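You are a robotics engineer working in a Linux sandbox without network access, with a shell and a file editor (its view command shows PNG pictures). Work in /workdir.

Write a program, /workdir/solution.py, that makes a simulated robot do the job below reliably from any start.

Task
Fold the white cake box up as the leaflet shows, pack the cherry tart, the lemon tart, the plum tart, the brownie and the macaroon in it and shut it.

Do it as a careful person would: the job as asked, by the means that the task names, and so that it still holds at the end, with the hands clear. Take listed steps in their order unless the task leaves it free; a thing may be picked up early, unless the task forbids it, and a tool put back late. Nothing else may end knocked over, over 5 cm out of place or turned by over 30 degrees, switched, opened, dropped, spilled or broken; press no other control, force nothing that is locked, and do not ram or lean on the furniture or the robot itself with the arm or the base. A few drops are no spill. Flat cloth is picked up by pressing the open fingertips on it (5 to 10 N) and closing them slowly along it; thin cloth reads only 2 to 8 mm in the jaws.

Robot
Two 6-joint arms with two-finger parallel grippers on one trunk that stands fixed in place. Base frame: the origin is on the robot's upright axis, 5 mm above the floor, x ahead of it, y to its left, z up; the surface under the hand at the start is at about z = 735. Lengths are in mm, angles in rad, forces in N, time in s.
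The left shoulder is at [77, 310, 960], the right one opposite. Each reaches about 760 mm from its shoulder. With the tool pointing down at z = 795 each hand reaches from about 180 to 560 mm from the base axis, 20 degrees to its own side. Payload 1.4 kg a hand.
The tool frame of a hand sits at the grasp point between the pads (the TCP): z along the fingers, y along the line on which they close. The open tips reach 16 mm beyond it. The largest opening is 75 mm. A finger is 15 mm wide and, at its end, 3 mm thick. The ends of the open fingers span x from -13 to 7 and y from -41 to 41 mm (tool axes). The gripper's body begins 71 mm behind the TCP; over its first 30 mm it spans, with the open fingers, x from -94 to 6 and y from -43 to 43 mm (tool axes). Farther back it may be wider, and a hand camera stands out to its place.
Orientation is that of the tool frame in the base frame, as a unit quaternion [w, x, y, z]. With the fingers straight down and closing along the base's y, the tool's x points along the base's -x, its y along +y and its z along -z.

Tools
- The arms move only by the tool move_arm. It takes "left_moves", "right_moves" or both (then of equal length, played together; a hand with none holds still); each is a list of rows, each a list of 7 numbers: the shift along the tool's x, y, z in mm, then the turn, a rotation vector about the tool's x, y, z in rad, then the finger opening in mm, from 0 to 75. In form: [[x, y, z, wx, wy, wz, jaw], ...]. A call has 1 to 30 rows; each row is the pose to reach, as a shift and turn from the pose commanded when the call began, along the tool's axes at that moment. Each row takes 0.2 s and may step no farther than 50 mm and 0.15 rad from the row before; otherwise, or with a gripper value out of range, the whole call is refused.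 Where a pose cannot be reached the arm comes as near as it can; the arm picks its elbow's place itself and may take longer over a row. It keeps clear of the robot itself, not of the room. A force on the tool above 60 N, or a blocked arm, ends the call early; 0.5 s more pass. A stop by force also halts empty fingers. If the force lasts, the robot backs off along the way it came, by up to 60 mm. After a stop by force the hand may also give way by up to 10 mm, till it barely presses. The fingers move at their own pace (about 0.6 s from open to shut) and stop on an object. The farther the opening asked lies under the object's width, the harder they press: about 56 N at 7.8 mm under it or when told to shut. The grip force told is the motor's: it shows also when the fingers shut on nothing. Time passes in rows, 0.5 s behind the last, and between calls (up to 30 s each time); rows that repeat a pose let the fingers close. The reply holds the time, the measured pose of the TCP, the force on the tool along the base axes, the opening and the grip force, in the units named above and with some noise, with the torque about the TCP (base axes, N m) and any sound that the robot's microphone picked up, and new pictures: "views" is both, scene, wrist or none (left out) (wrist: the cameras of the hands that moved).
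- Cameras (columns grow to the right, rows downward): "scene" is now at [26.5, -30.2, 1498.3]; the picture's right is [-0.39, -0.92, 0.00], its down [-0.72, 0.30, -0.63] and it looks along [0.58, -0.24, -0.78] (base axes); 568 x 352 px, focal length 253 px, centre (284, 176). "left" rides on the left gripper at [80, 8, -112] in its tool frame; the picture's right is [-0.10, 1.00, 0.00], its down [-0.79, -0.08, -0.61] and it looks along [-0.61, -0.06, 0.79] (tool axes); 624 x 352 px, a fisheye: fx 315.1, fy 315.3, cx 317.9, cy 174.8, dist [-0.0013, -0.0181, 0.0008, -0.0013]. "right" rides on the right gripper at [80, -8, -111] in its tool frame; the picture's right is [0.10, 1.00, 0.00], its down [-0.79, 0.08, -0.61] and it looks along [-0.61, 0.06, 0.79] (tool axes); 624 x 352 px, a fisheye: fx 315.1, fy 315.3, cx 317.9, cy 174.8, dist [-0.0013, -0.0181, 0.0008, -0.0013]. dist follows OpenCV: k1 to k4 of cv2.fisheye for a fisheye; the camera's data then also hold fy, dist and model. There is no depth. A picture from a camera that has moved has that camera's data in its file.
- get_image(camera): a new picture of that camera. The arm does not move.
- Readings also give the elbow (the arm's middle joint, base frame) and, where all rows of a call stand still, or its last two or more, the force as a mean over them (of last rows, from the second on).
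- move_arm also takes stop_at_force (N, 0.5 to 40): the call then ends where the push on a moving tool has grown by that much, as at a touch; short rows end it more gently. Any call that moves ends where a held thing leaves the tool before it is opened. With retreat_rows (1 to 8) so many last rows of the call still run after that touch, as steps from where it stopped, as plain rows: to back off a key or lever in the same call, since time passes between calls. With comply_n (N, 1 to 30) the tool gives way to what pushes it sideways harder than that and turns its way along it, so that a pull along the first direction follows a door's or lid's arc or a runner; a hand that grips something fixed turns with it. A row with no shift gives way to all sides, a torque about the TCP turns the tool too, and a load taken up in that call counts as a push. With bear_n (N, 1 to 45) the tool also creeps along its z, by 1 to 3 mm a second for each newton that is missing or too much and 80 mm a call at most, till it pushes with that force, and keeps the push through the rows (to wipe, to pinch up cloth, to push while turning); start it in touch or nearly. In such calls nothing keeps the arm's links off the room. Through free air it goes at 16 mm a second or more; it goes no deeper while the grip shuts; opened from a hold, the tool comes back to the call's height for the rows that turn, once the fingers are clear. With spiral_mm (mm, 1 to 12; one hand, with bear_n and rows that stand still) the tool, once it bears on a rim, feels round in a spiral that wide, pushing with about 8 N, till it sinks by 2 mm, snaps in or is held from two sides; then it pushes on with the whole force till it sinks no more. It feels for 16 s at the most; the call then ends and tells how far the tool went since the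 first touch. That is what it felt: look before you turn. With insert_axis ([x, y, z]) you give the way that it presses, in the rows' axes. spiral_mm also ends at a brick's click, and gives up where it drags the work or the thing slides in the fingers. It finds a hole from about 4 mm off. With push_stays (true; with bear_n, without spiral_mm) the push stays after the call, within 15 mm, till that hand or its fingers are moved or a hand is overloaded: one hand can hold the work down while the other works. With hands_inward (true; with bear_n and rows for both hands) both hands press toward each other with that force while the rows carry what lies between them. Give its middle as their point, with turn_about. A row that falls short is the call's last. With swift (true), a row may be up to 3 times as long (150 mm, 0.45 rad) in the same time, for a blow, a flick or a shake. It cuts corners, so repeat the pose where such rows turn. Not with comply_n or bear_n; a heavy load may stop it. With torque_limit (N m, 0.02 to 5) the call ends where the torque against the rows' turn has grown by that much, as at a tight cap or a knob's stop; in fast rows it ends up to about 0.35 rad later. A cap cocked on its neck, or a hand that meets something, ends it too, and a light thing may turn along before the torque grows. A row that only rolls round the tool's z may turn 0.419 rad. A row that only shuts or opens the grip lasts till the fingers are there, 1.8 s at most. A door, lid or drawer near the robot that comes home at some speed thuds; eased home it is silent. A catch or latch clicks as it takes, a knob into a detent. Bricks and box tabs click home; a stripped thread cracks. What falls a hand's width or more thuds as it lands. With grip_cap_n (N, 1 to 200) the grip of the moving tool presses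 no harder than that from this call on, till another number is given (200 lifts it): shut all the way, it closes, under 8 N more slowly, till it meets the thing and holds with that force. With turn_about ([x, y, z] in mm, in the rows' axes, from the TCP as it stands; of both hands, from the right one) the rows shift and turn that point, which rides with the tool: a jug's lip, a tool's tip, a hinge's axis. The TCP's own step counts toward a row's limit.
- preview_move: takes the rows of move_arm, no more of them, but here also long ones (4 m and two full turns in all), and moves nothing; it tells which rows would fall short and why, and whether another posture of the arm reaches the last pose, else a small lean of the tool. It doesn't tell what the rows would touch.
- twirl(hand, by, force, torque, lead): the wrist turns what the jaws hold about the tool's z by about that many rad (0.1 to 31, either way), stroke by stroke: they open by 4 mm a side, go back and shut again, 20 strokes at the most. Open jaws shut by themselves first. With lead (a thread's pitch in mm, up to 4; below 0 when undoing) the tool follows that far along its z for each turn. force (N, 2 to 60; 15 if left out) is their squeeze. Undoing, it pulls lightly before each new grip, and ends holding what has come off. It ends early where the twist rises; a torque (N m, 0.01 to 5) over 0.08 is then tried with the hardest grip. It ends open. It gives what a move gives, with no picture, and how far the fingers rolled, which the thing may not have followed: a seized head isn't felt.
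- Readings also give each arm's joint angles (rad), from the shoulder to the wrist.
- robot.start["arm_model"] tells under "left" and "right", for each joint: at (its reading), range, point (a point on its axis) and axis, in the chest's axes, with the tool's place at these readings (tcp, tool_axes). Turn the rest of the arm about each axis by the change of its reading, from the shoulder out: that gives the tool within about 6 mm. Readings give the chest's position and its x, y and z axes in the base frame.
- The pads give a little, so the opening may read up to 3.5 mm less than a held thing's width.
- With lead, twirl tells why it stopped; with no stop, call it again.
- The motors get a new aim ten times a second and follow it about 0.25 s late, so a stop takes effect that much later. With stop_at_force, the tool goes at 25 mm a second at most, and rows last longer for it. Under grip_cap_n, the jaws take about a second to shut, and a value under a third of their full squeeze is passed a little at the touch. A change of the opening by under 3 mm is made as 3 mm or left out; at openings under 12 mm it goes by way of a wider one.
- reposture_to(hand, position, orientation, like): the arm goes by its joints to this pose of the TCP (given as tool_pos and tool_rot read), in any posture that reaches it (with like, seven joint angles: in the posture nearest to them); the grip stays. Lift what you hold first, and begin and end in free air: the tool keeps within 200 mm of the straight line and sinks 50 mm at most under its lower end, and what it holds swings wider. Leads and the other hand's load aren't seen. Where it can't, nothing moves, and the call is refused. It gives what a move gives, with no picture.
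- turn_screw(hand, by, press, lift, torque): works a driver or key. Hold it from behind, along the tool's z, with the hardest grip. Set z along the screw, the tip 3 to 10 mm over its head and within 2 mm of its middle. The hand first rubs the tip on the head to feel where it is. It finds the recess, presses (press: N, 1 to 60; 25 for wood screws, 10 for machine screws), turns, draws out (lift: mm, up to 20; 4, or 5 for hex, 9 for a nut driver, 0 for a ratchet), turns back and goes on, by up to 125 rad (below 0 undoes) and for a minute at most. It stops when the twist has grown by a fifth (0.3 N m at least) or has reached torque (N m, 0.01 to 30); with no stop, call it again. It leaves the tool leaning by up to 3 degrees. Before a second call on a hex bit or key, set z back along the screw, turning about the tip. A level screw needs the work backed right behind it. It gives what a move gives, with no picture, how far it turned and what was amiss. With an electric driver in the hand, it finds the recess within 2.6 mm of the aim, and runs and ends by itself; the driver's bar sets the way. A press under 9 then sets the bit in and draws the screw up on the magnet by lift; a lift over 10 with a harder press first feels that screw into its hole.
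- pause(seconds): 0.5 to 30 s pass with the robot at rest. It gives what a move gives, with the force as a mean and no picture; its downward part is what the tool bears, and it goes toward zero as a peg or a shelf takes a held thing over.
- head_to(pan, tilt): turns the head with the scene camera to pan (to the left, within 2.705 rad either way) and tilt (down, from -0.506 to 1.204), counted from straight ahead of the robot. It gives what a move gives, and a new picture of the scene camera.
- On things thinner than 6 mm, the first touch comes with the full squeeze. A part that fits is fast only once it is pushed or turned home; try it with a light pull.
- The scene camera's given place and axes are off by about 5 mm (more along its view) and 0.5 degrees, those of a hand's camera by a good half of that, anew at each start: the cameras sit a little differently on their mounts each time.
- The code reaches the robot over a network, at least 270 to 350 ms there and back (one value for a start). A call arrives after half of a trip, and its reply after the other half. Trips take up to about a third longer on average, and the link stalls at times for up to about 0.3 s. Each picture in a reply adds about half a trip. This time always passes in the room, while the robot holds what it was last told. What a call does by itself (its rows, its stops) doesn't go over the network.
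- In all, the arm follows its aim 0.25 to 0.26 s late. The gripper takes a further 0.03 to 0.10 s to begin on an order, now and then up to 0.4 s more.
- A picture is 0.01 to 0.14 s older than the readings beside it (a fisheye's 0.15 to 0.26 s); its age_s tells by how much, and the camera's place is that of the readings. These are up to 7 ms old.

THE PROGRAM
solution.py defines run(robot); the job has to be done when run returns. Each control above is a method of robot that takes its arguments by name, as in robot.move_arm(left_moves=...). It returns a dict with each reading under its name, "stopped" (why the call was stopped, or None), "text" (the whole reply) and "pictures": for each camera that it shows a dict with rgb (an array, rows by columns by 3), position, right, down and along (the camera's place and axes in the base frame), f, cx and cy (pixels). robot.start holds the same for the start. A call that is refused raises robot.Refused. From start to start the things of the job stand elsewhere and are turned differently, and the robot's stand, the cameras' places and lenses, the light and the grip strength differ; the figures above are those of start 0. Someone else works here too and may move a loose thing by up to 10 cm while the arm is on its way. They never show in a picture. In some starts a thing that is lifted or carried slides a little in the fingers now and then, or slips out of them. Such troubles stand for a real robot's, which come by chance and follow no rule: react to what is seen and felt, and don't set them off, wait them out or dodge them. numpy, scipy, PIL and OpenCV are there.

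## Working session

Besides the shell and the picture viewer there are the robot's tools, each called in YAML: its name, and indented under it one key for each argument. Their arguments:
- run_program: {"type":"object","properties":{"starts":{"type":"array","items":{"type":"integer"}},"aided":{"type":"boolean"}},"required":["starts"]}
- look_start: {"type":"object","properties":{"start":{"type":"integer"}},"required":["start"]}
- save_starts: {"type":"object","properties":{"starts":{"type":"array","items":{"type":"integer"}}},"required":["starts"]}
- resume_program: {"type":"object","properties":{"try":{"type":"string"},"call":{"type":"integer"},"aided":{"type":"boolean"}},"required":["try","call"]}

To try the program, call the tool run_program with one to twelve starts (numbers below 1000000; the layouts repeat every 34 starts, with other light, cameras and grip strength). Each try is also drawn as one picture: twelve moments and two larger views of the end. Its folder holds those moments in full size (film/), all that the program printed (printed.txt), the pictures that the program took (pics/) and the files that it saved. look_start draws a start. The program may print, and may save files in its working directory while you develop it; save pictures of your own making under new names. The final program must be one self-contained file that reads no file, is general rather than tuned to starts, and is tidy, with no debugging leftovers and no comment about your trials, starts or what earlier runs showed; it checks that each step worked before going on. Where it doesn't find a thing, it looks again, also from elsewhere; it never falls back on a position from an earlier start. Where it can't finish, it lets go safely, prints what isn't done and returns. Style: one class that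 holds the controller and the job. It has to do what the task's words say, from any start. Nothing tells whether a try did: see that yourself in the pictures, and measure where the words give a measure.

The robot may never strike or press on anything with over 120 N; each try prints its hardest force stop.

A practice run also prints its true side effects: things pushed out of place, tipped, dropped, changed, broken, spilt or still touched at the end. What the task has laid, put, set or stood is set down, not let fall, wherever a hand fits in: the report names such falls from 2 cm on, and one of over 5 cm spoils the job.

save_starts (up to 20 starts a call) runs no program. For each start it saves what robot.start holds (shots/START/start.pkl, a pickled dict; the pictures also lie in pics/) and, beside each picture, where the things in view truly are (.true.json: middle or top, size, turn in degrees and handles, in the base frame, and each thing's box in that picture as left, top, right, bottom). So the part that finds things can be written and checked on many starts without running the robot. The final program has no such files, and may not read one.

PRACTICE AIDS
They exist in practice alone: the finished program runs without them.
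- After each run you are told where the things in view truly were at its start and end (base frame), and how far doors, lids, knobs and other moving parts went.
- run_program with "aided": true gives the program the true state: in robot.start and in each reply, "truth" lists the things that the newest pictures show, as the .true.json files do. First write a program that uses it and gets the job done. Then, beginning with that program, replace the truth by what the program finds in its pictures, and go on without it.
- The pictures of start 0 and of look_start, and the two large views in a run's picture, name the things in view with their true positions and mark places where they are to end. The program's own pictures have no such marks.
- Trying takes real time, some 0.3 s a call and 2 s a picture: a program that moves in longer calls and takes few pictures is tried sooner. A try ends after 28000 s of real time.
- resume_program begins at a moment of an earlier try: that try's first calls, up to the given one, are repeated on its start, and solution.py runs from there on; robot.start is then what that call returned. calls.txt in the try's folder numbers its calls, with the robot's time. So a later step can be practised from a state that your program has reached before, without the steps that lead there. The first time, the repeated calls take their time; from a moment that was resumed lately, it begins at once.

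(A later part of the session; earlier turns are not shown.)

```bash
cd /workdir/dev; cat p5_plan.py; cat p8_job.py
```

```text
    # ------------------------------------------------------------------ moving the box to where the arms reach

    @staticmethod
    def laid(places, points):
        """Points of the box frame, seen from above, for each place (x, y, yaw) of the box."""
        spots = (places[:, 0] + 1j * places[:, 1])[:, None] + np.exp(1j * places[:, 2:]) * (points[:, 0] + 1j * points[:, 1])
        return np.dstack([spots.real, spots.imag])

    def footing(self, places):
        """For places of the box: how far it keeps from other things, and how far its floor and all of it are on the table."""
        points = apply(inverse(self.box()), self.box_points())[:, :2]
        hull = points[ConvexHull(points).vertices]
        outline = cells(self.laid(places, finer([*hull, hull[0]], 6)))
        floor = cells(self.laid(places, np.array(PANELS['floor'][3])))
        return sample(self.free, outline).min(1), sample(self.table, floor).min(1), sample(self.table, outline).min(1)

    def juts_out(self):
        """Whether the box has slid too far over the table's edge."""
        return self.footing(self.x[None, PLACE])[1][0] < -45

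    def slide_path(self, target):
        """Places along the shortest clear way for the box to the target; None if there is none."""
        middle = apply(inverse(self.box()), self.box_points()).mean(0, keepdims=True)
        ends = np.array([self.x[PLACE], target])
        ends[:, :2] = self.laid(ends, middle)[:, 0]
        turn, paths = wrapped(target[2] - self.x[5]), []
        for by in [turn] + [turn - 2 * np.pi * np.sign(turn)] * int(abs(turn) > 2):
            ends[1, 2] = ends[0, 2] + by
            for dx, dy, share in product(range(-120, 121, 30), range(-120, 121, 30), (.5, .1, .9)):
                via = np.array([*ends[:, :2].mean(0) + [dx, dy], ends[0, 2] + by * share])
                paths.append(finer([ends[0], via, ends[1]], 6 + int(4 * abs(turn))))
        paths = np.array(sorted(paths, key=lambda path: np.linalg.norm(np.diff(path, axis=0) * [1, 1, 150], axis=1).sum()))
        places = paths.reshape(-1, 3)
        places[:, :2] = self.laid(places, -middle)[:, 0]
        free, floor, _ = (part.reshape(len(paths), -1) for part in self.footing(places))
        clear = (free.min(1) > min(free[0, 0] - 1, 12)) & (floor.min(1) > min(floor[0, 0] - 1, -60))
        return places.reshape(paths.shape)[clear.argmax()] if clear.any() else None

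    def pinching(self, grip, place, height=18, jaw=0):
        """The jaws round a wall of the box, if that lay at the place."""
        name, stance, tilt = grip
        x = self.x.copy()
        x[PLACE] = place
        return self.fingertip(self.box(x) @ inverse(self.box()) @ self.crease(name), stance,
                              polar(height, 90 - tilt) + [-3.4 if name == 'front' else 1, 0], tilt, jaw)

    def slide_grip(self, path):
        """The wall, stance and tilt by which the box gets farthest along a path, and that part of the path."""
        points, best = self.obstacles(box=False), (1, None)
        own = self.box_points()
        at_first = np.vstack([points, own[own[:, 2] > self.x[2] + 75], self.contents()])
        walls = [name for name in ('sideR', 'sideL', 'front') if self.angle(name) > 70]
        tilts = (0,) if 'front' in walls else (0, 20)
        for tilt, stance, name in product(tilts, self.stances(('right', 'left'), (0, 35, -35), (0, 15, 28)), walls):
            at = partial(self.pinching, (name, stance, tilt))
            if self.room(stance.hand, [at(path[0], z, 44) for z in (18, 70)], at_first) > 3:
                count = 0
                while count < len(path) and self.room(stance.hand, [at(path[count], z) for z in (18, 70)], points) > 3:
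                    count += 1
                best = max(best, (count, (name, stance, tilt)), key=lambda item: item[0])
                if count == len(path):
                    break
        return best[1], path[:best[0]]

    def slide(self, target):
        """Takes the box by a standing wall and slides it to a place, with new grips as they are needed."""
        for _ in range(6):
            if np.linalg.norm(target[:2] - self.x[:2]) < 8 and abs(wrapped(target[2] - self.x[5])) < .05:
                return
            path = self.slide_path(target)
            grip, path = (None, None) if path is None else self.slide_grip(path)
            if grip is None:
                break
            hand, at = grip[1].hand, partial(self.pinching, grip)
            self.call_up(hand)
            self.hover(hand, lambda: at(self.x[PLACE], 70, 44))
            if np.linalg.norm(path[0, :2] - self.x[:2]) > 10:
                continue
            here, there = self.x[PLACE], path[-1]
            self.move(**{hand: [at(here, 70, 44), at(here, 18, 44), at(here)]}, speed=80, hold=9, grip=25)
            if self.reading[hand + '_gripper_width'] > 14:
                raise Trouble('the jaws did not close on the wall')
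            self.move(**{hand: [at(place) for place in path[1:]]}, speed=70, hold=2)
            self.x[PLACE] = there
            self.see(self.move(**{hand: [at(there, 18, 44)] * 3 + [at(there, 70, 44)]}, speed=80, hold=2, grip=200, views='both'))
        raise Trouble('the box cannot be slid to where the arms reach it')

    def draw(self, spots, shift, points):
        """Presses the tip of a shut hand on one of the spots that spots() gives, draws it along and takes pictures."""
        def ways(option):
            index, hand, lean = option
            spot = spots()[index] + .1 * lean * UP
            R, force = self.downward(hand, spot, lean=lean), -12 * UP

            def at(offset, push=0 * UP):
                return Way(pose(R, spot + offset - R @ TIP), 0., np.r_[push, np.cross(R @ TIP, push)])

            return [at(60 * UP), at(5 * UP), at(-UP)._replace(speed=30), at(0, force), at(0, force + 4 * unit(shift)),
                    at(shift, force + 4 * unit(shift)), at(shift, force), at(shift + 3 * UP), at(shift + 70 * UP)]

        room, option = self.roomiest(product(range(len(spots())), ('right', 'left'), (20, 35, 45, 3)),
                                     lambda each: self.room(each[1], ways(each), points))
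        if room < 0:
            raise Trouble('a fingertip has no room to draw a thing nearer')
        hand = option[1]
        self.call_up(hand)
        self.hover(hand, lambda: ways(option)[0])
        return self.move(**{hand: ways(option)}, speed=60, hold=2, views='both')

    def draw_board(self):
        """Draws the board a little nearer if a pastry on it lies at the very end of both arms' reach."""
        far = any(min(np.linalg.norm((place[:3] - SHOULDER[hand])[:2]) for hand in HANDS) > FAR for place in self.loose.values())
        if far and sample(depth(self.board), cells(self.box_points() - NUDGE)[None]).max() < -8:
            spots = np.insert(GRID[depth(self.board) > 18][::2], 2, self.x[2] + BOARD, 1)
            spots = spots[np.argsort(np.abs(spots[:, 1] - spots[:, 1].mean()) + spots[:, 0] / 2)[:60]]
            pastries = [self.pastry_points(*item) for item in self.loose.items()]
            self.draw(lambda: spots, NUDGE, np.vstack([self.scenery['standing'], *pastries]))
            self.park(*HANDS)
            self.take_stock(self.views(self.call('get_image', camera='scene')['pictures'])[0])

    def draw_box(self, shift):
        """Draws the box along under a fingertip. If that slides on the card, it pushes the card by its edge instead."""
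        def on_card():
            return apply(self.box(), [[u, v, CARD] for v in (60, 140, -20) for u in (0, -60, 60)])

        def behind_edge():
            points = self.box_points()[:, :2]
            line = points.mean(0) - np.outer(range(0, 300, 2), unit(shift[:2]))
            return np.insert(line[cdist(line, points).min(1) > 12][:1], 2, self.x[2], 1)

        start = self.x[PLACE]
        for spots, idle in ((on_card, 0), (behind_edge, 8)):
            if (self.x[PLACE] - start) @ shift < shift @ shift / 3:
                reply = self.draw(spots, shift + idle * unit(shift), self.obstacles())
                self.x[PLACE] += shift
                self.loosen(20, 8)
                self.see(reply)

    def drag(self, step):
        """Draws the box to a place near by where the step has room, if there is one."""
        shifts = np.array([shift for shift in product(range(-180, 121, 15), range(-240, 241, 15), [0]) if any(shift)])
        shifts = shifts[np.argsort(np.linalg.norm(shifts, axis=1) + np.linalg.norm(self.x[PLACE] + shifts - WORKPLACE, axis=1) / 2)]
        places = self.x[PLACE] + shifts
        free, floor, _ = self.footing(np.vstack([places + 10 * unit(shifts), self.x[PLACE]]))
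        best, shift = 0, None
        for i in np.flatnonzero((free > min(free[-1] - 1, 12))[:-1] & (floor[:-1] > 15)):
            merit = self.prospects(places[i], [step])
            if merit > best + .03:
                best, shift = merit, shifts[i] + 10 * unit(shifts[i])
            if best > 1.3:
                break
        if shift is not None:
            self.draw_box(shift)

    def prospects(self, place, steps):
        """For how many of the steps in a row there is room to spare with the box at a place; the fraction tells how much."""
        saved, rooms, count = self.x, [], 0
        self.x = saved.copy()
        self.x[PLACE] = place
        for step in steps:
            rooms.append(step.plan()[0])
            if rooms[-1] < ENOUGH + 5:
                break
            count += 1
        self.x = saved
        return count + min(AMPLE, *rooms[:count or 1]) / AMPLE / 2

    def best_place(self, steps, needed, margin=8):
        """A free place for the box at which the most steps can be done; None if the first can be done nowhere.

        Unless a place is needed, only a few are tried. The floor keeps a margin to the table's edge, or juts out if it has to.
        """
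        shifts = np.array(list(product(range(-75, 136, 15), range(-225, 126, 25), np.radians(range(-40, 41, 8)))))
        places = WORKPLACE + shifts
        free, floor, whole = self.footing(places)
        cost = ((shifts / [30, 60, .22]) ** 2).sum(1) + np.clip(20 - whole, 0, 60) / 12
        places = places[[i for i in np.argsort(cost) if free[i] > 18 and floor[i] > margin]]
        best, few = (0, None), [*places[:24], *places[24:300:8], *places[300::25]]
        for count, place in enumerate([*few, *places[24:]]):
            if best[0] > len(steps) or count >= len(few) and (best[0] > 1 or not needed):
                break
            merit = self.prospects(place, steps)
            if merit > best[0] and self.slide_path(place) is not None:
                best = (merit, place)
        return best[1] if best[0] > 1 or margin < 0 else self.best_place(steps, needed, -30)

    def make_room(self, steps):
        """Moves the box if the first of the steps lacks room. Returns how the hands stand for that step."""
        room, choice = steps[0].plan()
        if room < ENOUGH or self.juts_out():
            if self.slide_grip([self.x[PLACE]] * 2)[0] is None or self.failures == 2:
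                self.drag(steps[0])
            elif (place := self.best_place(steps, room < 0 or self.juts_out())) is not None:
                self.slide(place)
            room, choice = steps[0].plan()
        if room < 0:
            raise Trouble('the arms do not reach')
        return choice

    def room_for(self, plan, *arguments):
        """Makes room for a part of a step."""
        return self.make_room([Step('', [], partial(plan, *arguments), None)])

    # ------------------------------------------------------------------ the job

    def steps(self):
        def flap(what, name):
            return Step(what, [name], partial(self.flap_stance, name), partial(self.fold_flap, name))

        def ear(what, name):
            return Step(f'fold the {what} ear in', [PANELS[name][0], name], partial(self.ear_stances, name), partial(self.fold_ear, name))

        def side(what, pick):
            return Step(what, ['sideR', 'sideL'], partial(self.side_stance, pick), lambda choice: self.fold_flap(*choice))

        return [side('fold one side up', max), side('fold the other side up', min),
                ear('right back', 'bearR'), ear('left back', 'bearL'), ear('right front', 'fearR'), ear('left front', 'fearL'),
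                flap('crease the top of the front wall', 'top'), flap('fold the front wall up', 'front'),
                Step('roll the inner wall over and lock its tabs', ['front', 'inner'], self.roll_stances, self.double_wall),
                flap('fold the right wing in', 'wingR'), flap('fold the left wing in', 'wingL'), flap('fold the flap in', 'flap'),
                Step('fold the back wall up', ['back'], self.raise_stances, self.raise_back),
                Step('bring the box to where it can be shut', [], self.shut_stances, lambda _: None),
                *(Step(f'pack the {kind}', [], partial(self.pack_stances, kind), partial(self.pack, kind)) for kind in PASTRIES),
                Step('shut the lid', ['back', 'lid', 'flap'], self.shut_stances, self.shut)]

    def let_go(self):
        """Takes both hands off the work and parks them. Returns those that could not be parked."""
        hands = sorted(HANDS, key=lambda each: np.linalg.norm(self.goal[each].push[:3]))
        for hand in hands * 3:
            if hand in hands:
                with suppress(Trouble, self.robot.Refused):
                    self.lift_off(hand)
                    hands.remove(hand)
        return hands

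    def look_again(self, creases):
        """Finds how the box is after a failure: from the head while no arm hides it, then from one hand after the other."""
        with suppress(Trouble):
            reply = self.call('get_image', camera='scene')
            self.see(reply, *creases)
            if self.lid_level(30) and self.pastries_show(reply):
                self.loosen(40, 8, back=(47, 8), lid=(30, 10))
                self.see(reply, *creases, highest=70)
        for hand in sorted(self.calibrated or ['right'], reverse=self.failures % 2):
            with suppress(Trouble):
                return self.see(self.travel(hand, self.vantage(hand, self.x[:3], 290), 75., hold=2, views='both'), *creases)
            self.park(hand)
        raise Trouble('the box is not seen as it should be')

    def attempt(self, steps):
        """Does the first of the steps, with further tries if it fails. Tells whether it is done."""
        for self.failures in range(TRIES):
            try:
                if self.failures:
                    self.look_again(steps[0].creases)
                steps[0].do(self.make_room(steps))
                return True
            except (Trouble, self.robot.Refused) as trouble:
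                self.failed(steps[0].what, trouble)
        return False

    def failed(self, what, trouble):
        print(f'A try to {what} failed: {trouble}.')
        self.let_go()

    def work(self):
        try:
            self.survey()
        except (Trouble, self.robot.Refused) as trouble:
            print(f'Nothing is done: {trouble}.')
        else:
            try:
                self.draw_board()
            except (Trouble, self.robot.Refused) as trouble:
                self.failed('draw the board nearer', trouble)
            steps = self.steps()
            while steps and self.attempt(steps):
                steps.pop(0)
            print(f'Not done: {", ".join(step.what for step in steps)}.' if steps else 'The box is folded, packed and shut.')
        for hand in self.let_go():
            print(f'The {hand} hand could not be parked.')
```

```bash
cd /workdir/dev; rm -f /tmp/*.png; python3 - <<'E'
from ov import *
import numpy as np
np.set_printoptions(precision=0,suppress=True,linewidth=200)
L=load('169_start134')
for name,r,e in L:
    if e and 179<=e['n']<=189:
        t={x['name']:x for x in r.get('truth',[])}
        f=t.get('white cake box front wall',{}).get('now'); b=t.get('white cake box',{})
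        a=e['args']; 
        print(e['n'],e['tag'],len(a.get('right_moves',[])),np.array(r.get('right_tool_pos',[])),np.array(r.get('right_ft_force',[])),r.get('right_gripper_width'),r.get('right_grasp_force'),f,b.get('centre'),b.get('yaw'),b.get('tilt'),[l[:60] for l in r['text'].split('\n') if 'heard' in l])
        if e['n']==180: print(r['stopped'][:300], np.round(r['right_joint angles'],2).tolist())
E
ls ../runs/169_start134/film | head -20; sed -n '/def bend/,/def tip_box/p' p4_fold.py | head -120
```

```text
179 stroke_flap/unbend/unbend 13 [ 516. -414.  823.] [ 7. -2. -0.] 75.0 0.1 None [458.0, -195.0, 745.0] 172.0 0 []
180 stroke_flap/bend/bend 30 [ 500. -413.  768.] [ 1. -1.  1.] 38.3 0.1 None [454.0, -192.0, 745.0] 170.0 0 []
stopped in row 30 (right hand): the arm was blocked; the commanded pose is now the measured one [-0.39, 0.65, 0.0, 2.06, -0.11, 1.46, 1.35]
181 let_go/lift_off/park 0 [ 493. -412.  764.] [ 0. -1.  0.] 29.3 0.1 None [454.0, -192.0, 745.0] 170.0 0 []
182 let_go/lift_off/park 0 [ 493. -412.  764.] [0. 0. 1.] 29.3 0.1 None [454.0, -192.0, 745.0] 170.0 0 []
183 let_go/lift_off/park 0 [ 493. -412.  764.] [ 1. -0.  0.] 29.3 0.1 None [454.0, -192.0, 745.0] 170.0 0 []
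184 failed/let_go/lift_off 4 [ 498. -414.  768.] [ 1. -1.  2.] 47.3 0.0 None [453.0, -192.0, 745.0] 170.0 0 []
185 let_go/lift_off/park 29 [ 247. -476. 1009.] [ 1.  0. -1.] 75.0 0.1 None [453.0, -192.0, 745.0] 169.0 0 []
186 let_go/lift_off/park 0 [ 245. -479. 1007.] [ 4. -2.  2.] 75.0 0.0 None [453.0, -192.0, 745.0] 169.0 0 []
187 let_go/lift_off/park 1 [ 245. -477. 1003.] [ 2. -1.  1.] 75.0 0.0 None [453.0, -192.0, 745.0] 169.0 0 []
188 work/attempt/look_again 0 [] [] None None None [453.0, -192.0, 745.0] 169.0 0 []
189 work/attempt/look_again 16 [ 400. -205.  890.] [-2.  0. -0.] 75.0 0.1 52.4 [453.0, -192.0, 745.0] 169.0 0 []
00_0s.png
01_521s.png
02_758s.png
03_963s.png
04_1139s.png
05_1307s.png
06_1364s.png
07_1454s.png
08_1518s.png
09_1550s.png
10_1584s.png
11_1622s.png
    def bend(self, name, stance, target):
        """One stroke on a flap that stands off the table; it stays held. Returns the angle planned and the maker of the waypoints."""
        above, ((_, width, start), *path), at = self.approach(name, stance, target)
        _, last_jaw, last_angle = path[-1]
        reached, low = last_angle - start + self.angle(name), name not in ('front', 'top') and start < 20
        through, spare = reached > target - 3, 9 + 9 * low
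        ways = [above._replace(speed=100), at(0, 75, 5)._replace(speed=100), at(0, 75, -1)._replace(speed=30), at(0, 75, press=PRESS),
                *[at(0, width, press=PRESS)._replace(jaw=width - spare)] * 5]
        for tilt, jaw, angle in path:
            pinch = jaw - spare * (angle < last_angle - 5 or not through)
            way = at(tilt, jaw, press=PRESS, shove=-1.5 * self.slippery)
            ways.append(way._replace(jaw=float(np.clip(pinch, last_jaw * through, 75))))
        self.move(**{stance.hand: ways}, speed=45 - 15 * low, hold=8 if through else 1, grip=8 if name == 'top' else 13 + 2 * low)
        return reached, at

    def unbend(self, hand, at, height):
        """Lets a bent flap go, rises and takes pictures."""
        jaw, tilt = self.reading[hand + '_gripper_width'], np.degrees(np.linalg.norm(gap(at(0, 75).pose, self.goal[hand].pose)[3:]))
        ways = [at(tilt - 4, min(jaw + 15, 75), press=PRESS), at(tilt / 2, min(max(jaw + 15, 65), 75), press=PRESS / 2),
                at(0, 75, press=8), at(0, 75, 3), at(0, 75, height)]
        return self.move(**{hand: ways}, speed=90, hold=2, grip=200, views='both')

    def stroke_flap(self, name, stance, misses):
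        """Prises a flap up or bends it on, lets it go and sees where it rests. Once the card has slid, strokes hold it back."""
        before = self.angle(name)
        if name != 'front' and before < FLAT + 9 * (misses > 0):
            reached, at = self.prise(name, stance, misses)
        else:
            reached, at = self.bend(name, stance, FOLDS[name.rstrip('RL')][0])
        drift = gap(self.tool(stance.hand), self.goal[stance.hand].pose)[:3] @ self.crease(name)[:3, 1]
        self.slippery |= drift > 20 and not misses
        reply = self.unbend(stance.hand, at, 90 if name == 'front' else 65)
        ears = [NAMES[index] for index in self.carried(name)[1:]] if abs(stance.along) > 90 else []
        self.loosen(**{name: (max(before, SET * (min(reached, 150) - FLEX)), 8)})
        self.see(reply, name, *ears, highest=self.angle(name) + 16)

    def coax(self, name):
        """Lifts a flap on whose edge the fingers slip: by tipping the box if a wall stands to take it by, else by an ear."""
        self.stubborn |= name != 'top'
        if self.angle(HANDLES[name][0]) > 70:
            return self.tip_box(name, self.room_for(self.tip_stances, name))
        for misses in (1, 1, 2):
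            if self.angle(name) < FLAT:
                stance = self.room_for(self.flap_stance, name, (108, -104) if name == 'sideR' else (-108, 104))
                self.call_up(stance.hand)
                self.stroke_flap(name, stance._replace(along=stance.along + 5 * stance.flip * (stance.pitch > 0)), misses)

    def fold_flap(self, name, stance):
        """Strokes a flap till it is seen to rest steeply enough. The stance is chosen anew when the box has slid."""
        _, wanted, enough = FOLDS[name.rstrip('RL')]
        misses, coaxings, place = 0, 2 * (name in HANDLES and self.failures != 2), self.x[PLACE]
        self.call_up(stance.hand)
        for _ in range(18):
            before = self.angle(name)
            if before >= (enough if misses else wanted) or misses == len(PRISES):
                break
            if coaxings and before < 5 and (misses > 1 or self.stubborn):
                self.coax(name)
                stance, coaxings = None, coaxings - 1
            else:
                if not stance or np.linalg.norm((self.x[PLACE] - place) * [1, 1, 150]) > 25:
                    stance, place = self.room_for(self.flap_stance, name), self.x[PLACE]
                    self.call_up(stance.hand)
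                self.stroke_flap(name, stance, misses)
            misses = (misses + 1) * (self.angle(name) < before + 2)
        if self.angle(name) < enough:
            raise Trouble('a flap springs back too far')

    # ------------------------------------------------------------------ holding the card down

    def holding(self, hold, height=0., press=0.):
        """Both fingertips on the card, or at a height above it."""
        frame = self.box() @ pose(about(UP, hold.heading), [hold.u, hold.v, CARD])
        return self.fingertip(frame, Stance(hold.hand, -1, 0, hold.pitch), (0, height), 0, hold.jaw, (0, -press))

    def hold_room(self, hold, points, other, apart=0.):
        """The room for a hold while the other hand is at a waypoint; the hands are to keep so far apart besides."""
        held = self.holding(hold, 0, PRESS)
        least = self.room(hold.hand, [held], points, other) if self.ease(hold.hand, self.holding(hold, 65)) > 0 else -1
        if least > 0:
            least = min(least, cdist(self.arm_points(hold.hand, held)[0], self.arm_points(OTHER[hold.hand], other)[0]).min() - apart)
        return least

    def hold_down(self, hold, press=PRESS):
        at = partial(self.holding, hold)
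        self.hover(hold.hand, lambda: at(65))
        self.move(**{hold.hand: [at(65), at(6), at(-1)._replace(speed=30), at(0, press)]}, speed=100, hold=1)

    def lift_off(self, hand):
        """Stops pressing, opens the jaws if they grip, and parks the hand."""
        way, width = self.goal[hand], self.reading[hand + '_gripper_width']
        jaw = min(width + 18, 75.) if width > 3 else way.jaw
        if way.push.any() or jaw > way.jaw + 3:
            self.move(**{hand: [way._replace(jaw=jaw), way._replace(jaw=jaw, push=way.push / 6), Way(way.pose, jaw)]}, hold=1)
        self.park(hand)

    # ------------------------------------------------------------------ bending a flat flap by tipping the box

    def tip_ways(self, name, wall, stance, most):
        """A hand takes the box by a wall, tips it about a flap's crease, sets it down and leaves."""
        def at(angle, jaw=0., height=18.):
            return self.fingertip(self.swung(name, -angle) @ self.crease(wall), stance, (1, height), 0, jaw, (0, min(angle, 4)))

        return ([at(0, 44, 70), at(0, 44), *[at(0)] * 8], [at(angle) for angle in np.linspace(0, most, 7)],
                [*[at(0, 44)] * 4, at(0, 44, 70)])

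    def tip_stances(self, name):
        """A hold on a flap's crease for one hand; for the other one a wall, a stance and the angle by which to tip the box."""
        points, chosen = self.obstacles(box=False), {}
        _, (u, v), (side, _), _ = PANELS[name]
        if side:
            hand, forward, kinds = 'left', 40, product((38, 25, 12), [(u, max(v, 50))], 90 - side * np.array([30, 60, 0]))
        else:
            hand, forward, kinds = 'right', -40, product([38], product((0, -30, 30), [v + 1]), (-90, -60, -120))
        holds = [Hold(OTHER[hand], *(spot - polar(5.5, heading)), heading, pitch, 0) for pitch, spot, heading in kinds]

        def room(option):
            take, swing, _ = self.tip_ways(name, *option)
            card = apply(self.swung(name, -option[2]), self.box_points())
            far = card[np.linalg.norm(card - swing[-1].pose[:3, 3], axis=1) > 110]
```

```bash
cd /workdir; for f in runs/16[789]_start*/notes.txt; do echo -n "$(echo $f | cut -d/ -f2 | sed s/start//) "; grep " tab " $f | tail -1 | sed -E 's/.*g [0-9.]+ \[([^,]*), ([^,]*), ([^,]*),.*tab (.*)/\1 \2 \3 \4;/' | tr '\n' ' '; done; echo; cd dev; sed -n '/def roll_ways/,/def raise_/p' p4_fold.py | head -150
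```

```text
167_105 32 86 89 -79.0/0.7; 167_108 32 93 89 -79.0/1.5; 167_121 89 91 88 -79.0/1.0; 167_122 54 44 81 -68.0/42.5; 167_124 89 91 88 -79.0/1.0; 167_125 89 92 87 -79.0/0.8; 167_126 89 92 88 -79.0/0.9; 167_127 50 28 86 -74.4/50.8; 167_128 89 91 88 -79.0/1.0; 167_129 89 91 88 -79.0/1.0; 167_130 53 32 74 -73.0/56.1; 167_26 89 91 88 -79.0/1.0; 168_105 89 93 86 -79.0/0.7; 168_121 32 89 89 -79.0/1.0; 168_122 38 89 89 -79.0/1.1; 168_130 33 88 89 -79.0/1.0; 168_131 89 93 86 -79.0/0.8; 168_132 38 88 89 -79.0/1.0; 168_133 89 93 86 -79.0/0.7; 168_134 39 49 73 -79.2/48.0; 168_135 53 22 63 -81.7/68.5; 168_136 89 92 87 -79.0/0.9; 168_137 89 90 88 -79.0/1.0; 168_138 89 91 88 -79.0/1.0; 169_130 32 88 89 -79.0/1.0; 169_134 90 71 106 -77.6/3.4; 169_135 31 87 89 -79.0/0.9; 169_138 89 90 89 -79.0/1.1; 169_139 89 92 88 -79.0/0.9; 169_140 89 92 88 -79.0/0.9; 169_141 89 91 88 -79.0/1.0; 169_142 89 91 88 -79.0/1.0; 169_143 89 93 86 -79.0/0.8; 169_144 89 91 88 -79.0/1.0; 169_145 89 91 88 -79.0/1.0; 169_146 89 92 87 -79.0/0.9; 
    def roll_ways(self, stance):
        """With the outer fingertip braced at the front wall's foot, the inner one levels the inner wall and rolls it over."""
        frame = self.crease('front')

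        def at(lean, jaw, foot=(4, 0), force=(0, 0)):
            return self.fingertip(frame, stance, foot, -lean, jaw, force, jaw / 2 + 2.5)

        path = finer([(62, 60), (51, 57), (42, 60), (35, 54), (30, 47), (26, 39), (22, 31), (17, 23)], 3)
        level = [at(*path[0], (32, 8)), at(*path[0], (8, 1)), at(*path[0], force=(-5, -8)),
                 *(at(*point, force=(-9, -13)) for point in path[:7]), at(*path[6], force=(-8, -20))]
        return at(56, 60, (62, 40)), level, [at(*point, force=(-5, -30)) for point in path[6:]]

    def upright(self, stance):
        """The room and the stance for the same hand when it stands upright over the front wall, which may give way."""
        return self.roomiest([stance._replace(pitch=stance.pitch + more) for more in (0, 8, 16, 24)], lambda option: min(
            self.ease(stance.hand, self.fingertip(self.crease('front'), option, point, 0, 40)) for point in ((-14, 8), (-4, 70))))

    def roll_stances(self):
        """Stances of the hand that holds the front wall up and of the one that rolls the inner wall over.

        Where the holder's fingers widen towards a side wall, it has to lean well away from that.
        """
        frame, points = self.crease('front'), self.obstacles(box=False)

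        def room(pair):
            holder, roller = pair
            at = partial(self.astride, frame, holder, 34)
            held = at(TILT + 4, 52, press=PRESS)
            least = self.room(holder.hand, [held, at(0, 75, press=PRESS), at(0, 75, 90)], points)
            if least < 0:
                return least
            above, level, roll = self.roll_ways(roller)
            return min(least, self.room(roller.hand, [above, *level[:2], *roll[::5]], points, held), self.upright(roller)[0])

        return self.roomiest([(holder, roller) for roller in self.stances(['left'], (45, -45), (0, 12, 24))
                              for holder in self.stances(['right'], [-50 * np.sign(roller.along)], (12, 22, 8))
                              if holder.pitch > 8 or holder.flip * holder.along < 0], room)

    def level_inner_wall(self, holder, roller):
        """Brings the rolling hand on to the wall that the other holds up. The box gives way a little, as both hands feel."""
        above = self.roll_ways(roller)[0]
        self.see(self.travel(roller.hand, above.pose, above.jaw, hold=2, views='both'), 'top')
        above, level, _ = self.roll_ways(roller)
        pivot = apply(self.tool(holder.hand), TIP)
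        self.move(**{roller.hand: [above] + level}, speed=60, hold=1)
        shift = apply(self.tool(holder.hand), TIP) - pivot
        tips = apply(self.tool(roller.hand), TIP + np.outer([-.5, .5], [0, level[-1].jaw, 0])) - shift
        turn = min(0., apply(inverse(self.crease('front')), tips)[:, 1].max()) / (roller.along - holder.along)
        self.x[PLACE] = *(pivot + shift + rotation(turn * UP) @ (self.x[:3] - pivot))[:2], self.x[5] + turn

    def roll_down(self, holder, roller):
        """One hand holds the front wall up while the other rolls the inner wall down over the ears, and stays there."""
        hand = roller.hand
        self.park(hand)
        _, held = self.bend('front', holder, FOLDS['front'][0])
        self.loosen(front=(81, 3), fearR=(93, 6), fearL=(93, 6))
        self.level_inner_wall(holder, roller); rep(self,'left','front',*WATCH)
        _, level, roll = self.roll_ways(roller)
        held = partial(self.astride, self.crease('front'), *held.args[1:])
        back, jaw = partial(self.astride, self.crease('front'), holder, 48), self.goal[holder.hand].jaw + 4
        ways = [held(TILT, jaw, press=PRESS), held(TILT, jaw, press=3), held(TILT - 2, jaw, 2), back(20, 69, 2),
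                back(20, 69, press=PRESS), back(TILT, 60, press=PRESS)]
        self.move(**{holder.hand: ways}, speed=50, hold=2, grip=10); rep(self,'left','front',*WATCH)
        for _ in range(3):
            self.move(**{hand: roll}, speed=45, hold=3, grip=40); rep(self,'left','front',*WATCH)
            if self.reading[hand + '_gripper_width'] < roll[-1].jaw + 6:
                break
            undo = [way._replace(push=way.push / 5) for way in roll[-1:] * 3 + roll[::-2]]
            self.move(**{hand: undo + level[-2:]}, speed=45, hold=3); rep(self,'left','front',*WATCH)
        else:
            self.move(**{hand: level[::-1]}, speed=60)
            raise Trouble('the inner wall does not roll over')
        self.hold_middle(holder, roller)

    def hold_middle(self, holder, roller):
        """The holding hand lets the front wall go and holds the floor down in its middle, out of the other hand's way."""
        back, middle = (partial(self.astride, self.crease('front'), holder, inset, TILT, 75) for inset in (48, 95))
        ways = [*[back(press=PRESS)] * 3, back(press=6), back(4), back(20), middle(20), middle(-1)._replace(speed=40), middle(press=14)]
        rolled = self.goal[roller.hand]
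        self.move(**{roller.hand: [rolled._replace(push=rolled.push / 3)], holder.hand: ways}, speed=80); rep(self,'left','front',*WATCH)
        self.loosen(**LOCKED)

    def squeeze_home(self, stance):
        """The jaws squeeze and rock the double wall till its tabs are over their slots, then ease off and let them sink in.

        The fingertips stay well above the floor, or the inner one would get caught in a slot.
        """
        def at(height, tilt, jaw, press=0., out=-3.4):
            return self.fingertip(frame, stance, (out, height), tilt, jaw, (0, -press))

        hand, frame = stance.hand, self.crease('front')
        for height in range(16, 46, 5):
            self.move(**{hand: [at(height, -2, 32, out=-12)]}, speed=70, hold=1); rep(self,'left','front',*WATCH)
            if apply(inverse(frame) @ self.tool(hand), TIP)[2] > 13:
                break
        for _ in range(4):
            self.move(**{hand: [at(15, -2, 0)]}, speed=70, hold=6, grip=200); rep(self,'left','front',*WATCH)
            for _ in range(3):
                if self.reading[hand + '_gripper_width'] > 9.5:
                    rocking = ((-7, 5), (-7, 5), (0, 15), (10, 20), (10, 20), (10, 20), (0, 5))
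                    ways = [at(15, tilt, 0, press) for tilt, press in rocking]
                    self.move(**{hand: [way for way in ways if self.solve(hand, way.pose, leeway=.1) is not None]}, speed=45, hold=1); rep(self,'left','front',*WATCH)
            for jaw, press in ((0, 3), (13, 0)):
                if self.clicks < 2:
                    self.move(**{hand: [at(14, 1, 0, press), at(14, 1, jaw, press)]}, hold=4, grip=1); rep(self,'left','front',*WATCH)
            if self.clicks > 1:
                break
        ways = [*[at(14, 0, 13)] * 2, *[at(14, 0, 75)] * 5, at(70, 0, 75)]
        self.see(self.move(**{hand: ways}, speed=80, hold=2, grip=9, views='both'), 'front', 'inner'); rep(self,'left','front',*WATCH)

    def press_home(self):
        """Both open fingertips press on the top of the double wall, over its tabs, if a hand has room for that."""
        def room(option):
            return self.room(option.hand, [self.holding(option, 42, 15), self.holding(option, 75)], points)

        points = self.obstacles(box=False)
        least, hold = self.roomiest([Hold(hand, 0, -80, heading, pitch)
                                     for pitch, hand, heading in product((0, 12, 24), HANDS, (90, -90))], room)
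        if least > 0:
            self.park(OTHER[hold.hand])
            self.hover(hold.hand, lambda: self.holding(hold, 75))
            ways = [self.holding(hold, 75)]
            for v in (-79, -83, -75):
                at = partial(self.holding, hold._replace(v=v))
                ways += [at(52), at(42)._replace(speed=30), *[at(42, 17)] * 4, at(42), at(55)]
            self.move(**{hold.hand: ways + ways[:1]}, speed=80); rep(self,hold.hand,'front',*WATCH)

    def double_wall(self, pair):
        """Rolls the inner wall down, if it is not, and locks its tabs in the floor."""
        def over(height):
            return self.fingertip(self.crease('front'), stance, (-12, height), 0, 50)

        holder, roller = pair
        stance = self.upright(roller)[1]
        if self.clicks < 2:
            if self.angle('front') + self.angle('top') + self.angle('inner') > 245:
                self.park(holder.hand)
                self.hover(roller.hand, lambda: over(70))
                self.move(**{roller.hand: [over(70), over(16)]}, speed=80)
            else:
                self.roll_down(holder, roller)
            self.squeeze_home(self.upright(roller)[1] or stance)
            self.park(roller.hand)
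            self.lift_off(holder.hand)
        if self.clicks or self.angle('front') > 80:
            self.press_home()
        if self.clicks < 2:
            raise Trouble('the tabs did not click home')
        self.loosen(**LOCKED)
        self.rims = self.rim_points(locked=True)
```

```bash
cd /workdir; python3 - <<'E'
import glob,re
for f in sorted(glob.glob('runs/1[56][0-9]_start*/notes.txt')):
    L=open(f).read().split('\n'); k=[i for i,l in enumerate(L) if 'click' in l and 'heard' in l]
    if not k: continue
    out=[]
    for l in L[k[0]-1:k[0]+14]:
        m=re.search(r'w (\S+) g (\S+) \[(\S+), (\S+), (\S+),.*tab (\S+)',l)
        if m: out.append(f'w{float(m[1]):.0f}g{float(m[2]):.0f}:{m[6][1:]}')
        elif 'heard' in l: out.append('C'*l.count('click')+l.split()[-1][0])
    if any(float(o.split('/')[1])>1.9 for o in out[2:5] if '/' in o): print(f.split('/')[1].replace('start',''),*out[:8])
E
```

```text
159_112 w14g0:79.0/2.2 CCs w9g55:80.2/2.3 w75g0:79.0/2.4 w75g0:79.0/1.1
159_113 w9g51:80.2/2.8 CCs w10g5:80.2/2.2 w75g0:78.9/2.3 w75g0:79.0/1.0
159_114 w9g40:80.2/3.3 CCs w10g5:80.2/2.2 w75g0:78.9/2.2 w75g0:79.0/1.0
159_115 w10g59:78.7/3.4 CCs w8g58:80.2/2.8 w75g0:79.0/2.8 w75g0:79.0/1.0
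159_116 w9g53:80.2/3.3 CCs w9g5:80.2/2.2 w75g0:79.0/2.1 w75g0:79.0/1.1
159_117 w10g5:80.2/2.3 CCs w11g1:79.0/2.1 w75g0:79.0/2.1 w75g0:79.0/1.0
159_118 w9g58:80.2/3.2 CCs w10g6:80.2/2.2 w75g0:79.0/2.2 w75g0:79.0/1.0
159_119 w9g57:80.2/3.2 CCs w10g4:80.2/2.1 w75g0:79.0/2.2 w75g0:79.0/1.0
159_120 w9g56:80.1/3.4 CCs w10g6:80.2/2.2 w75g0:79.0/2.2 w75g0:79.0/1.0
159_122 w10g6:80.2/2.2 CCs w13g0:79.0/2.2 w75g0:79.0/2.2 w75g0:79.0/1.0
159_123 w8g51:80.1/2.7 CCs w10g4:80.2/2.2 w75g0:79.0/2.2 w74g0:79.0/1.0
164_108 w9g57:80.2/3.3 CCs w9g6:80.2/2.2 w75g0:79.0/2.1 w75g0:79.0/0.9
164_50 w9g58:80.2/3.2 CCs w10g4:80.1/2.1 w75g0:79.0/1.9 w75g0:79.0/0.9
167_105 w9g54:80.2/3.1 CCs w10g5:80.2/2.1 w75g0:79.0/2.0 w75g0:79.0/0.7
167_108 w13g0:79.0/2.3 CCs w9g59:80.2/2.2 w75g0:78.9/2.3 w75g0:79.0/1.5
167_121 w9g58:78.9/3.4 CCs w10g5:80.2/2.2 w75g0:78.9/2.1 w75g0:79.0/1.0
167_124 w9g53:80.2/3.3 CCs w9g6:80.1/2.2 w75g0:79.0/2.1 w75g0:79.0/1.0
167_125 w10g6:80.2/2.7 CCs w13g0:79.0/2.1 w75g0:79.0/2.1 w75g0:79.0/0.8
167_126 w9g39:80.2/3.0 CCs w12g0:79.0/2.2 w75g0:79.0/2.2 w75g0:79.0/0.9
167_128 w9g60:80.2/3.3 CCs w10g6:80.2/2.2 w75g0:79.0/2.2 w75g0:79.0/1.0
167_129 w9g44:80.2/3.2 CCs w10g4:80.2/2.2 w75g0:79.0/2.1 w75g0:79.0/1.0
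167_26 w8g57:80.3/2.6 CCs w9g6:80.2/2.2 w75g0:78.9/2.2 w75g0:79.0/1.0
168_105 w9g40:80.2/3.3 CCs w10g4:80.2/2.2 w75g0:79.0/0.7
168_121 w9g58:78.8/3.4 CCs w10g5:80.2/2.1 w75g0:79.0/2.2 w75g0:79.0/1.1
168_122 w9g5:80.2/2.3 CCs w13g0:79.0/2.2 w75g0:79.0/2.2 w75g0:79.0/1.1
168_130 w9g54:80.2/3.4 CCs w9g5:80.2/2.2 w74g0:79.0/2.2 w75g0:79.0/1.0
168_131 w9g58:80.2/3.3 CCs w10g5:80.2/2.2 w75g0:79.0/2.2 w75g0:79.0/0.8
168_132 w9g57:80.1/3.3 CCs w10g6:80.2/2.2 w75g0:79.0/2.0 w75g0:79.0/1.0
168_133 w10g6:80.2/2.2 CCs w13g0:79.0/2.2 w75g0:79.0/2.2 w75g0:79.0/0.7
168_136 w10g5:80.2/2.2 CCs w13g0:79.0/2.2 w75g0:79.0/2.2 w75g0:79.0/0.9
168_137 w10g5:80.1/3.0 CCs w13g0:79.0/2.2 w75g0:79.0/2.2 w75g0:79.0/1.0
168_138 w10g6:80.1/2.9 CCs w12g2:79.3/2.1 w75g0:79.0/2.1 w75g0:79.0/1.0
169_130 w9g55:80.2/3.4 CCs w9g5:80.2/2.2 w75g0:78.9/2.2 w75g0:79.0/1.0 w0g43:79.0/1.0
169_134 w16g49:68.2/3.8 CCs w9g54:80.2/3.3 w75g0:78.5/3.4 w75g0:77.6/3.4
169_135 w9g57:80.2/3.3 CCs w10g6:80.2/2.1 w75g0:79.0/2.1 w75g0:79.0/0.9
169_138 w12g0:79.0/2.3 CCs w9g58:80.2/2.1 w75g0:79.0/2.2 w75g0:79.0/1.1
169_139 w9g38:80.2/2.9 CCs w13g0:79.0/2.2 w75g0:79.0/2.2 w75g0:79.0/0.9
169_140 w10g52:78.9/3.4 CCs w9g47:80.2/2.1 w75g0:79.0/2.0 w75g0:79.0/0.9
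169_141 w10g5:80.2/2.3 CCs w13g1:79.0/2.0 w75g0:79.0/2.0 w75g0:79.0/1.0
169_142 w9g60:80.2/3.2 CCs w10g6:80.2/2.2 w75g0:79.0/2.2 w75g0:79.0/1.0
169_143 w9g52:80.2/3.3 CCs w10g5:80.2/2.2 w75g0:79.0/2.2 w75g0:79.0/0.8
169_144 w9g6:80.2/2.6 CCs w14g0:78.9/2.2 w75g0:79.0/2.2 w75g0:79.0/1.0
169_145 w10g5:80.2/2.5 CCs w12g0:79.0/2.1 w75g0:79.0/2.1 w74g0:79.0/1.0
169_146 w9g51:80.2/3.2 CCs w10g6:80.2/2.2 w75g0:79.0/2.2 w75g0:79.0/0.9
```

```bash
cd /workdir/dev; python3 - <<'E'
from ed import sub
sub('p4_fold.py','''                if self.clicks < 2:
                    self.move(**{hand: [at(14, 1, 0, press), at(14, 1, jaw, press)]}, hold=4, grip=1)''','''                self.move(**{hand: [at(14, 1, 0, press), at(14, 1, jaw, press)]}, hold=4, grip=1)''')
sub('fake.py','s.cap[h]==2.5','s.cap[h]==2.5 or s.cap[h]<2 and r[6]==0 and not s.folding')
E
grep -n "cap" fake.py | cut -c1-200; cd ..; grep -H "passed its limit\|blocked" runs/1[56][0-9]_start*/notes.txt | grep '!!' | sed -E 's/runs.//; s/.notes.txt//; s/start//; s/!! stopped in//; s/the force on the tool passed its limit at/F/; s/the arm was blocked; the commanded pose is/B/' | cut -c1-90
```

```text
23:        s.n=n; n%=34; s.cap={}
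34:            s.cap[h]=kw.get('grip_cap_n',s.cap.get(h))
42:            s.T[h]=s.T[h]@M; s.r[h+'_joint angles']=np.insert(s.a[h],2,0).tolist(); s.r[h+'_tool_pos']=s.k.forward(h,s.a[h])[0][:3,3].tolist(); s.r[h+'_gripper_width']=max(r[6],40*(s.cap[h]==2.5 or
158_50: 98  row 1 (right hand): the arm was blocked (hand on something outsi trial
162_108: 80  row 27 (right hand): the arm was blocked (hand on something outs prise
162_108:156  row 27 (right hand): the arm was blocked (hand on something outs prise
162_121: 75  row 27 (right hand): the arm was blocked (hand on something outs prise
162_121:111  row 24 (left hand): F 60 draw
162_121:145  row 27 (right hand): the arm was blocked (hand on something outs prise
162_122: 78  row 27 (right hand): the arm was blocked (hand on something outs prise
162_122:128  row 30 (right hand): the arm was blocked (hand on something outs prise
162_122:231  row 27 (right hand): the arm was blocked (hand on something outs prise
163_108: 63  row 11 (right hand): the arm was blocked (hand on something outs prise
163_50: 52  row 11 (left hand): the arm was blocked (hand on something outsi prise
165_122:211  row 11 (left hand): F 60 roll_down
167_108:135  row 7 (left hand): F 316 park
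167_124:107  row 4 (left hand): F 60  park
167_125:155  row 15 (left hand): F 60 level_inner_wall
168_121: 48  row 29 (right hand): the arm was blocked (hand on something outs prise
168_133:140  row 13 (left hand): F 75 roll_down
168_134:127  row 15 (left hand): F 60 level_inner_wall
168_135: 12  row 18 (right hand): F 6 draw
168_136:137  row 15 (left hand): F 60 level_inner_wall
169_134:122  row 17 (left hand): F 60 roll_down
169_134:180  row 30 (right hand): B  bend
169_139:137  row 17 (left hand): F 60 roll_down
169_143:140  row 17 (left hand): F 60 roll_down
169_144:128  row 8 (left hand): the arm was blocked (hand on something outsid roll_down
169_145: 68  row 6 (right hand): F 60 bend
```

```bash
cd /workdir/dev; cat > fs.py <<'E'
import sys
from ov import *
import numpy as np
np.set_printoptions(precision=0,suppress=True,linewidth=200)
for n in sys.argv[1:]:
    L=load(n.replace('_','_start'))
    for name,r,e in L:
        if e and r.get('stopped') and 'left the' not in r['stopped']:
            s,_,_=at(L,e['n']); F=S.inverse(s.crease('front'))
            print(n,e['n'],e['tag'][-16:],r['stopped'][11:230].replace('the force on the tool passed its limit','F').replace('; the commanded pose is now the measured one',''))
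            for h in S.HANDS:
                T=F@s.tool(h); j=r[h+'_gripper_width']/2
                if h+'_moves' in e['args']: print('   ',h,len(e['args'][h+'_moves']),S.apply(T,S.TIP+[[0,j,0],[0,-j,0]]).round().tolist(),'F',F[:3,:3]@r[h+'_ft_force'],np.round(r[h+'_joint angles'],2).tolist())
E
python3 fs.py 169_134 169_139 169_143 169_144 169_145
```

```text
169_134 122 e_wall/roll_down row 17 (left hand): F at 60 N (the readings are from after the stop)
    left 21 [[43.0, 0.0, -0.0], [43.0, -24.0, 9.0]] F [ 2. -0.  4.] [0.67, 1.1, 0.0, 1.08, 0.71, 1.31, 0.94]
169_134 180 e_flap/bend/bend row 30 (right hand): the arm was blocked
    right 30 [[96.0, -295.0, 28.0], [64.0, -295.0, 7.0]] F [ 1. -1.  1.] [-0.39, 0.65, 0.0, 2.06, -0.11, 1.46, 1.35]
169_139 137 e_wall/roll_down row 17 (left hand): F at 60 N (the readings are from after the stop)
    left 21 [[-48.0, 1.0, 2.0], [-47.0, -23.0, 12.0]] F [-5.  5.  4.] [0.86, 1.07, 0.0, 1.18, 0.28, 1.54, 0.76]
169_143 140 e_wall/roll_down row 17 (left hand): F at 60 N (the readings are from after the stop)
    left 21 [[-50.0, 0.0, 3.0], [-49.0, -24.0, 14.0]] F [-2.  3.  4.] [0.8, 1.04, 0.0, 1.23, 0.33, 1.48, 0.71]
169_144 128 e_wall/roll_down row 8 (left hand): the arm was blocked (hand on something outside)
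    left 8 [[-49.0, -6.0, 3.0], [-49.0, -26.0, 10.0]] F [-9.  9.  5.] [0.82, 1.07, 0.0, 1.1, 0.38, 1.56, 0.74]
    right 8 [[50.0, 2.0, 36.0], [51.0, -50.0, 5.0]] F [ 0. -0.  4.] [0.06, 0.88, 0.0, 1.46, 0.41, 1.11, 0.44]
169_145 68 e_flap/bend/bend row 6 (right hand): F at 60 N (the readings are from after the stop)
    right 30 [[-138.0, -61.0, 4.0], [-63.0, -61.0, 3.0]] F [-0. -0. -0.] [0.1, 0.46, 0.0, 2.22, 0.56, 1.58, -1.93]
```

```bash
cd /workdir/dev; ./nt.sh 169_139 134 162 | cut -c1-150; ./nt.sh 169_144 126 129 | cut -c1-150; ./nt.sh 168_133 138 141 | cut -c1-150; echo; for f in ../runs/169_start*/notes.txt; do grep " tab " $f | awk '/w 2[0-9]\.[0-9] g/ {print; exit}' | cut -c1-75; done
```

```text
134 see 0.77 top=70 ERR fearR 93/87 ERR fearL 93/87
135 [[-36, 34], [10, -6]] -41 F [3. 9. 22.] w 58.2 g 0.1 [91, 90, 5, 100, 102, 90, 90] [459.0, -249.0, 733.0] 0 tab -37.5/38.5
136 [[-37, 36], [9, -5]] -41 F [1. 9. 23.] w 58.4 g 0.0 [91, 91, 4, 92, 95, 89, 90] [457.0, -252.0, 733.0] 0 tab -37.7/37.9
137 !! stopped in row 17 (left hand): the force on the tool passed its limit at 60 roll_down
137 FAIL a move ended early (stopped in row 17 (left hand): the force on the tool passed its limit at 60 N (the reading ['double_wall:1561', 'roll_dow
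147 see 0.89 front=52 inner=24 moved [-24.3 -15.4 -10. ] 
148 see 0.84 front=53 inner=23 
148 ROLL THE INNER WALL OVER AND LOCK ITS TABS (r+1/50/12 l+1/-45/24) room 13 cpu 0
150 bend front plan 84 jaw 62 w 62 g 0.1
151 see 0.75 top=66 ERR fearR 93/88
152 [[-40, 34], [5, -6]] -41 F [3. 9. 20.] w 58.2 g 0.0 [86, 73, 31, 93, '-', 86, 86] [434.0, -264.0, 733.0] 0 tab -42.2/38.1
153 [[-42, 37], [5, -5]] -41 F [0. 8. 21.] w 60.5 g 0.1 [91, 69, 27, 100, '-', 86, 86] [433.0, -265.0, 733.0] 0 tab -38.0/39.2
154 [[-24, -6], [2, -15]] -19 F [-1. 6. 30.] w 25.3 g 13.7 [91, 97, 58, 92, '-', 90, 90] [432.0, -262.0, 733.0] 0 tab -61.6/4.0
155 [[-26, 8], [0, -1]] -19 F [-1. 3. 9.] w 25.0 g 12.4 [90, 98, 56, 90, '-', 90, 90] [431.0, -264.0, 733.0] 0 tab -61.9/4.1
156 [[-31, 11], [3, 9]] -3 F [5. -3. -4.] w 32.2 g 1.5 [88, 97, 50, 89, '-', 90, 90] [431.0, -264.0, 733.0] 0 tab -57.4/7.8
157 [[-30, 11], [5, 10]] -2 F [1. -2. 1.] w 32.3 g 2.5 [88, 97, 50, 89, '-', 90, 90] [430.0, -262.0, 733.0] 0 tab -57.2/7.9
158 [[-30, 11], [5, 10]] -2 F [4. -3. -0.] w 32.3 g 2.9 [88, 97, 50, 89, '-', 90, 90] [428.0, -261.0, 733.0] 0 tab -57.1/8.1
159 [[-28, 12], [6, 11]] -2 F [7. -6. -1.] w 32.3 g 3.1 [88, 97, 50, 89, '-', 90, 90] [426.0, -260.0, 733.0] 0 tab -57.1/8.1
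160 [[-28, 13], [7, 12]] -2 F [5. -3. -7.] w 32.3 g 3.2 [88, 97, 50, 89, '-', 90, 90] [424.0, -258.0, 733.0] 0 tab -57.1/8.1
161 [[-26, 15], [8, 14]] -2 F [5. -4. -8.] w 32.5 g 3.5 [88, 97, 50, 89, '-', 90, 90] [423.0, -257.0, 734.0] 1 tab -56.9/8.2
162 [[-6, 10], [5, 10]] -2 F [3. -4. -2.] w 8.8 g 37.5 [90, 71, 110, 90, '-', 88, 88] [423.0, -259.0, 733.0] 0 tab -80.2/3.3
126 [[-44, 36], [1, -6]] -43 F [3. 6. 21.] w 59.4 g 0.0 [91, 76, 16, 101, 104, 87, 87] [482.0, -226.0, 751.0] 0 tab -37.4/41.4
127 !! stopped in row 21 (left hand): the held thing left the tool; the commanded roll_down
128 !! stopped in row 8 (left hand): the arm was blocked (hand on something outsid roll_down
128 FAIL a move ended early (stopped in row 8 (left hand): the arm was blocked (hand on something outside); the command ['double_wall:1561', 'roll_dow
138 [[-44, 39], [1, -4]] -44 F [2. 8. 16.] w 60.5 g 2.3 [91, 70, 22, 101, 109, 85, 85] [406.0, -61.0, 733.0] 0 tab -37.5/42.8
139 [[-44, 38], [1, -4]] -43 F [1. 7. 17.] w 59.5 g 0.0 [90, 80, 13, 100, 109, 87, 88] [407.0, -61.0, 733.0] 0 tab -37.9/41.3
140 !! stopped in row 13 (left hand): the force on the tool passed its limit at 75 roll_down
140 FAIL a move ended early (stopped in row 13 (left hand): the force on the tool passed its limit at 75 N (the reading ['double_wall:1560', 'roll_dow

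175 [[-20, -5], [5, -12]] -17 F [-2.  5. 31.] w 23.4 g 0.4 [91, 87, 72, 93,
142 [[-19, -3], [7, -11]] -17 F [ 1.  7. 32.] w 25.1 g 14.2 [91, 96, 58, 93
198 [[-25, -4], [1, -13]] -19 F [ 2.  4. 31.] w 24.8 g 16.4 [90, 98, 56, 90
132 [[-21, -3], [4, -10]] -17 F [ 3.  3. 31.] w 23.2 g 0.3 [91, 85, 74, 93,
154 [[-24, -6], [2, -15]] -19 F [-1.  6. 30.] w 25.3 g 13.7 [91, 97, 58, 92
135 [[-23, -2], [3, -11]] -19 F [ 1.  6. 30.] w 25.2 g 19.2 [91, 97, 58, 93
122 [[-21, -3], [6, -11]] -17 F [-0.  8. 32.] w 25.5 g 16.1 [91, 98, 56, 93
127 [[-22, -2], [4, -11]] -18 F [ 3.  4. 31.] w 25.1 g 26.3 [91, 97, 57, 93
157 [[-22, -3], [4, -11]] -18 F [-1.  8. 32.] w 25.1 g 14.5 [91, 97, 57, 93
147 [[-25, -8], [-1, -15]] -18 F [ 4.  0. 30.] w 23.4 g 2.9 [91, 68, 94, 92
163 [[-17, -7], [8, -14]] -16 F [ 0.  6. 31.] w 23.9 g 6.6 [88, 98, 59, 90,
122 [[-22, -7], [4, -16]] -18 F [ 4.  3. 30.] w 25.3 g 17.4 [91, 98, 56, 91
```

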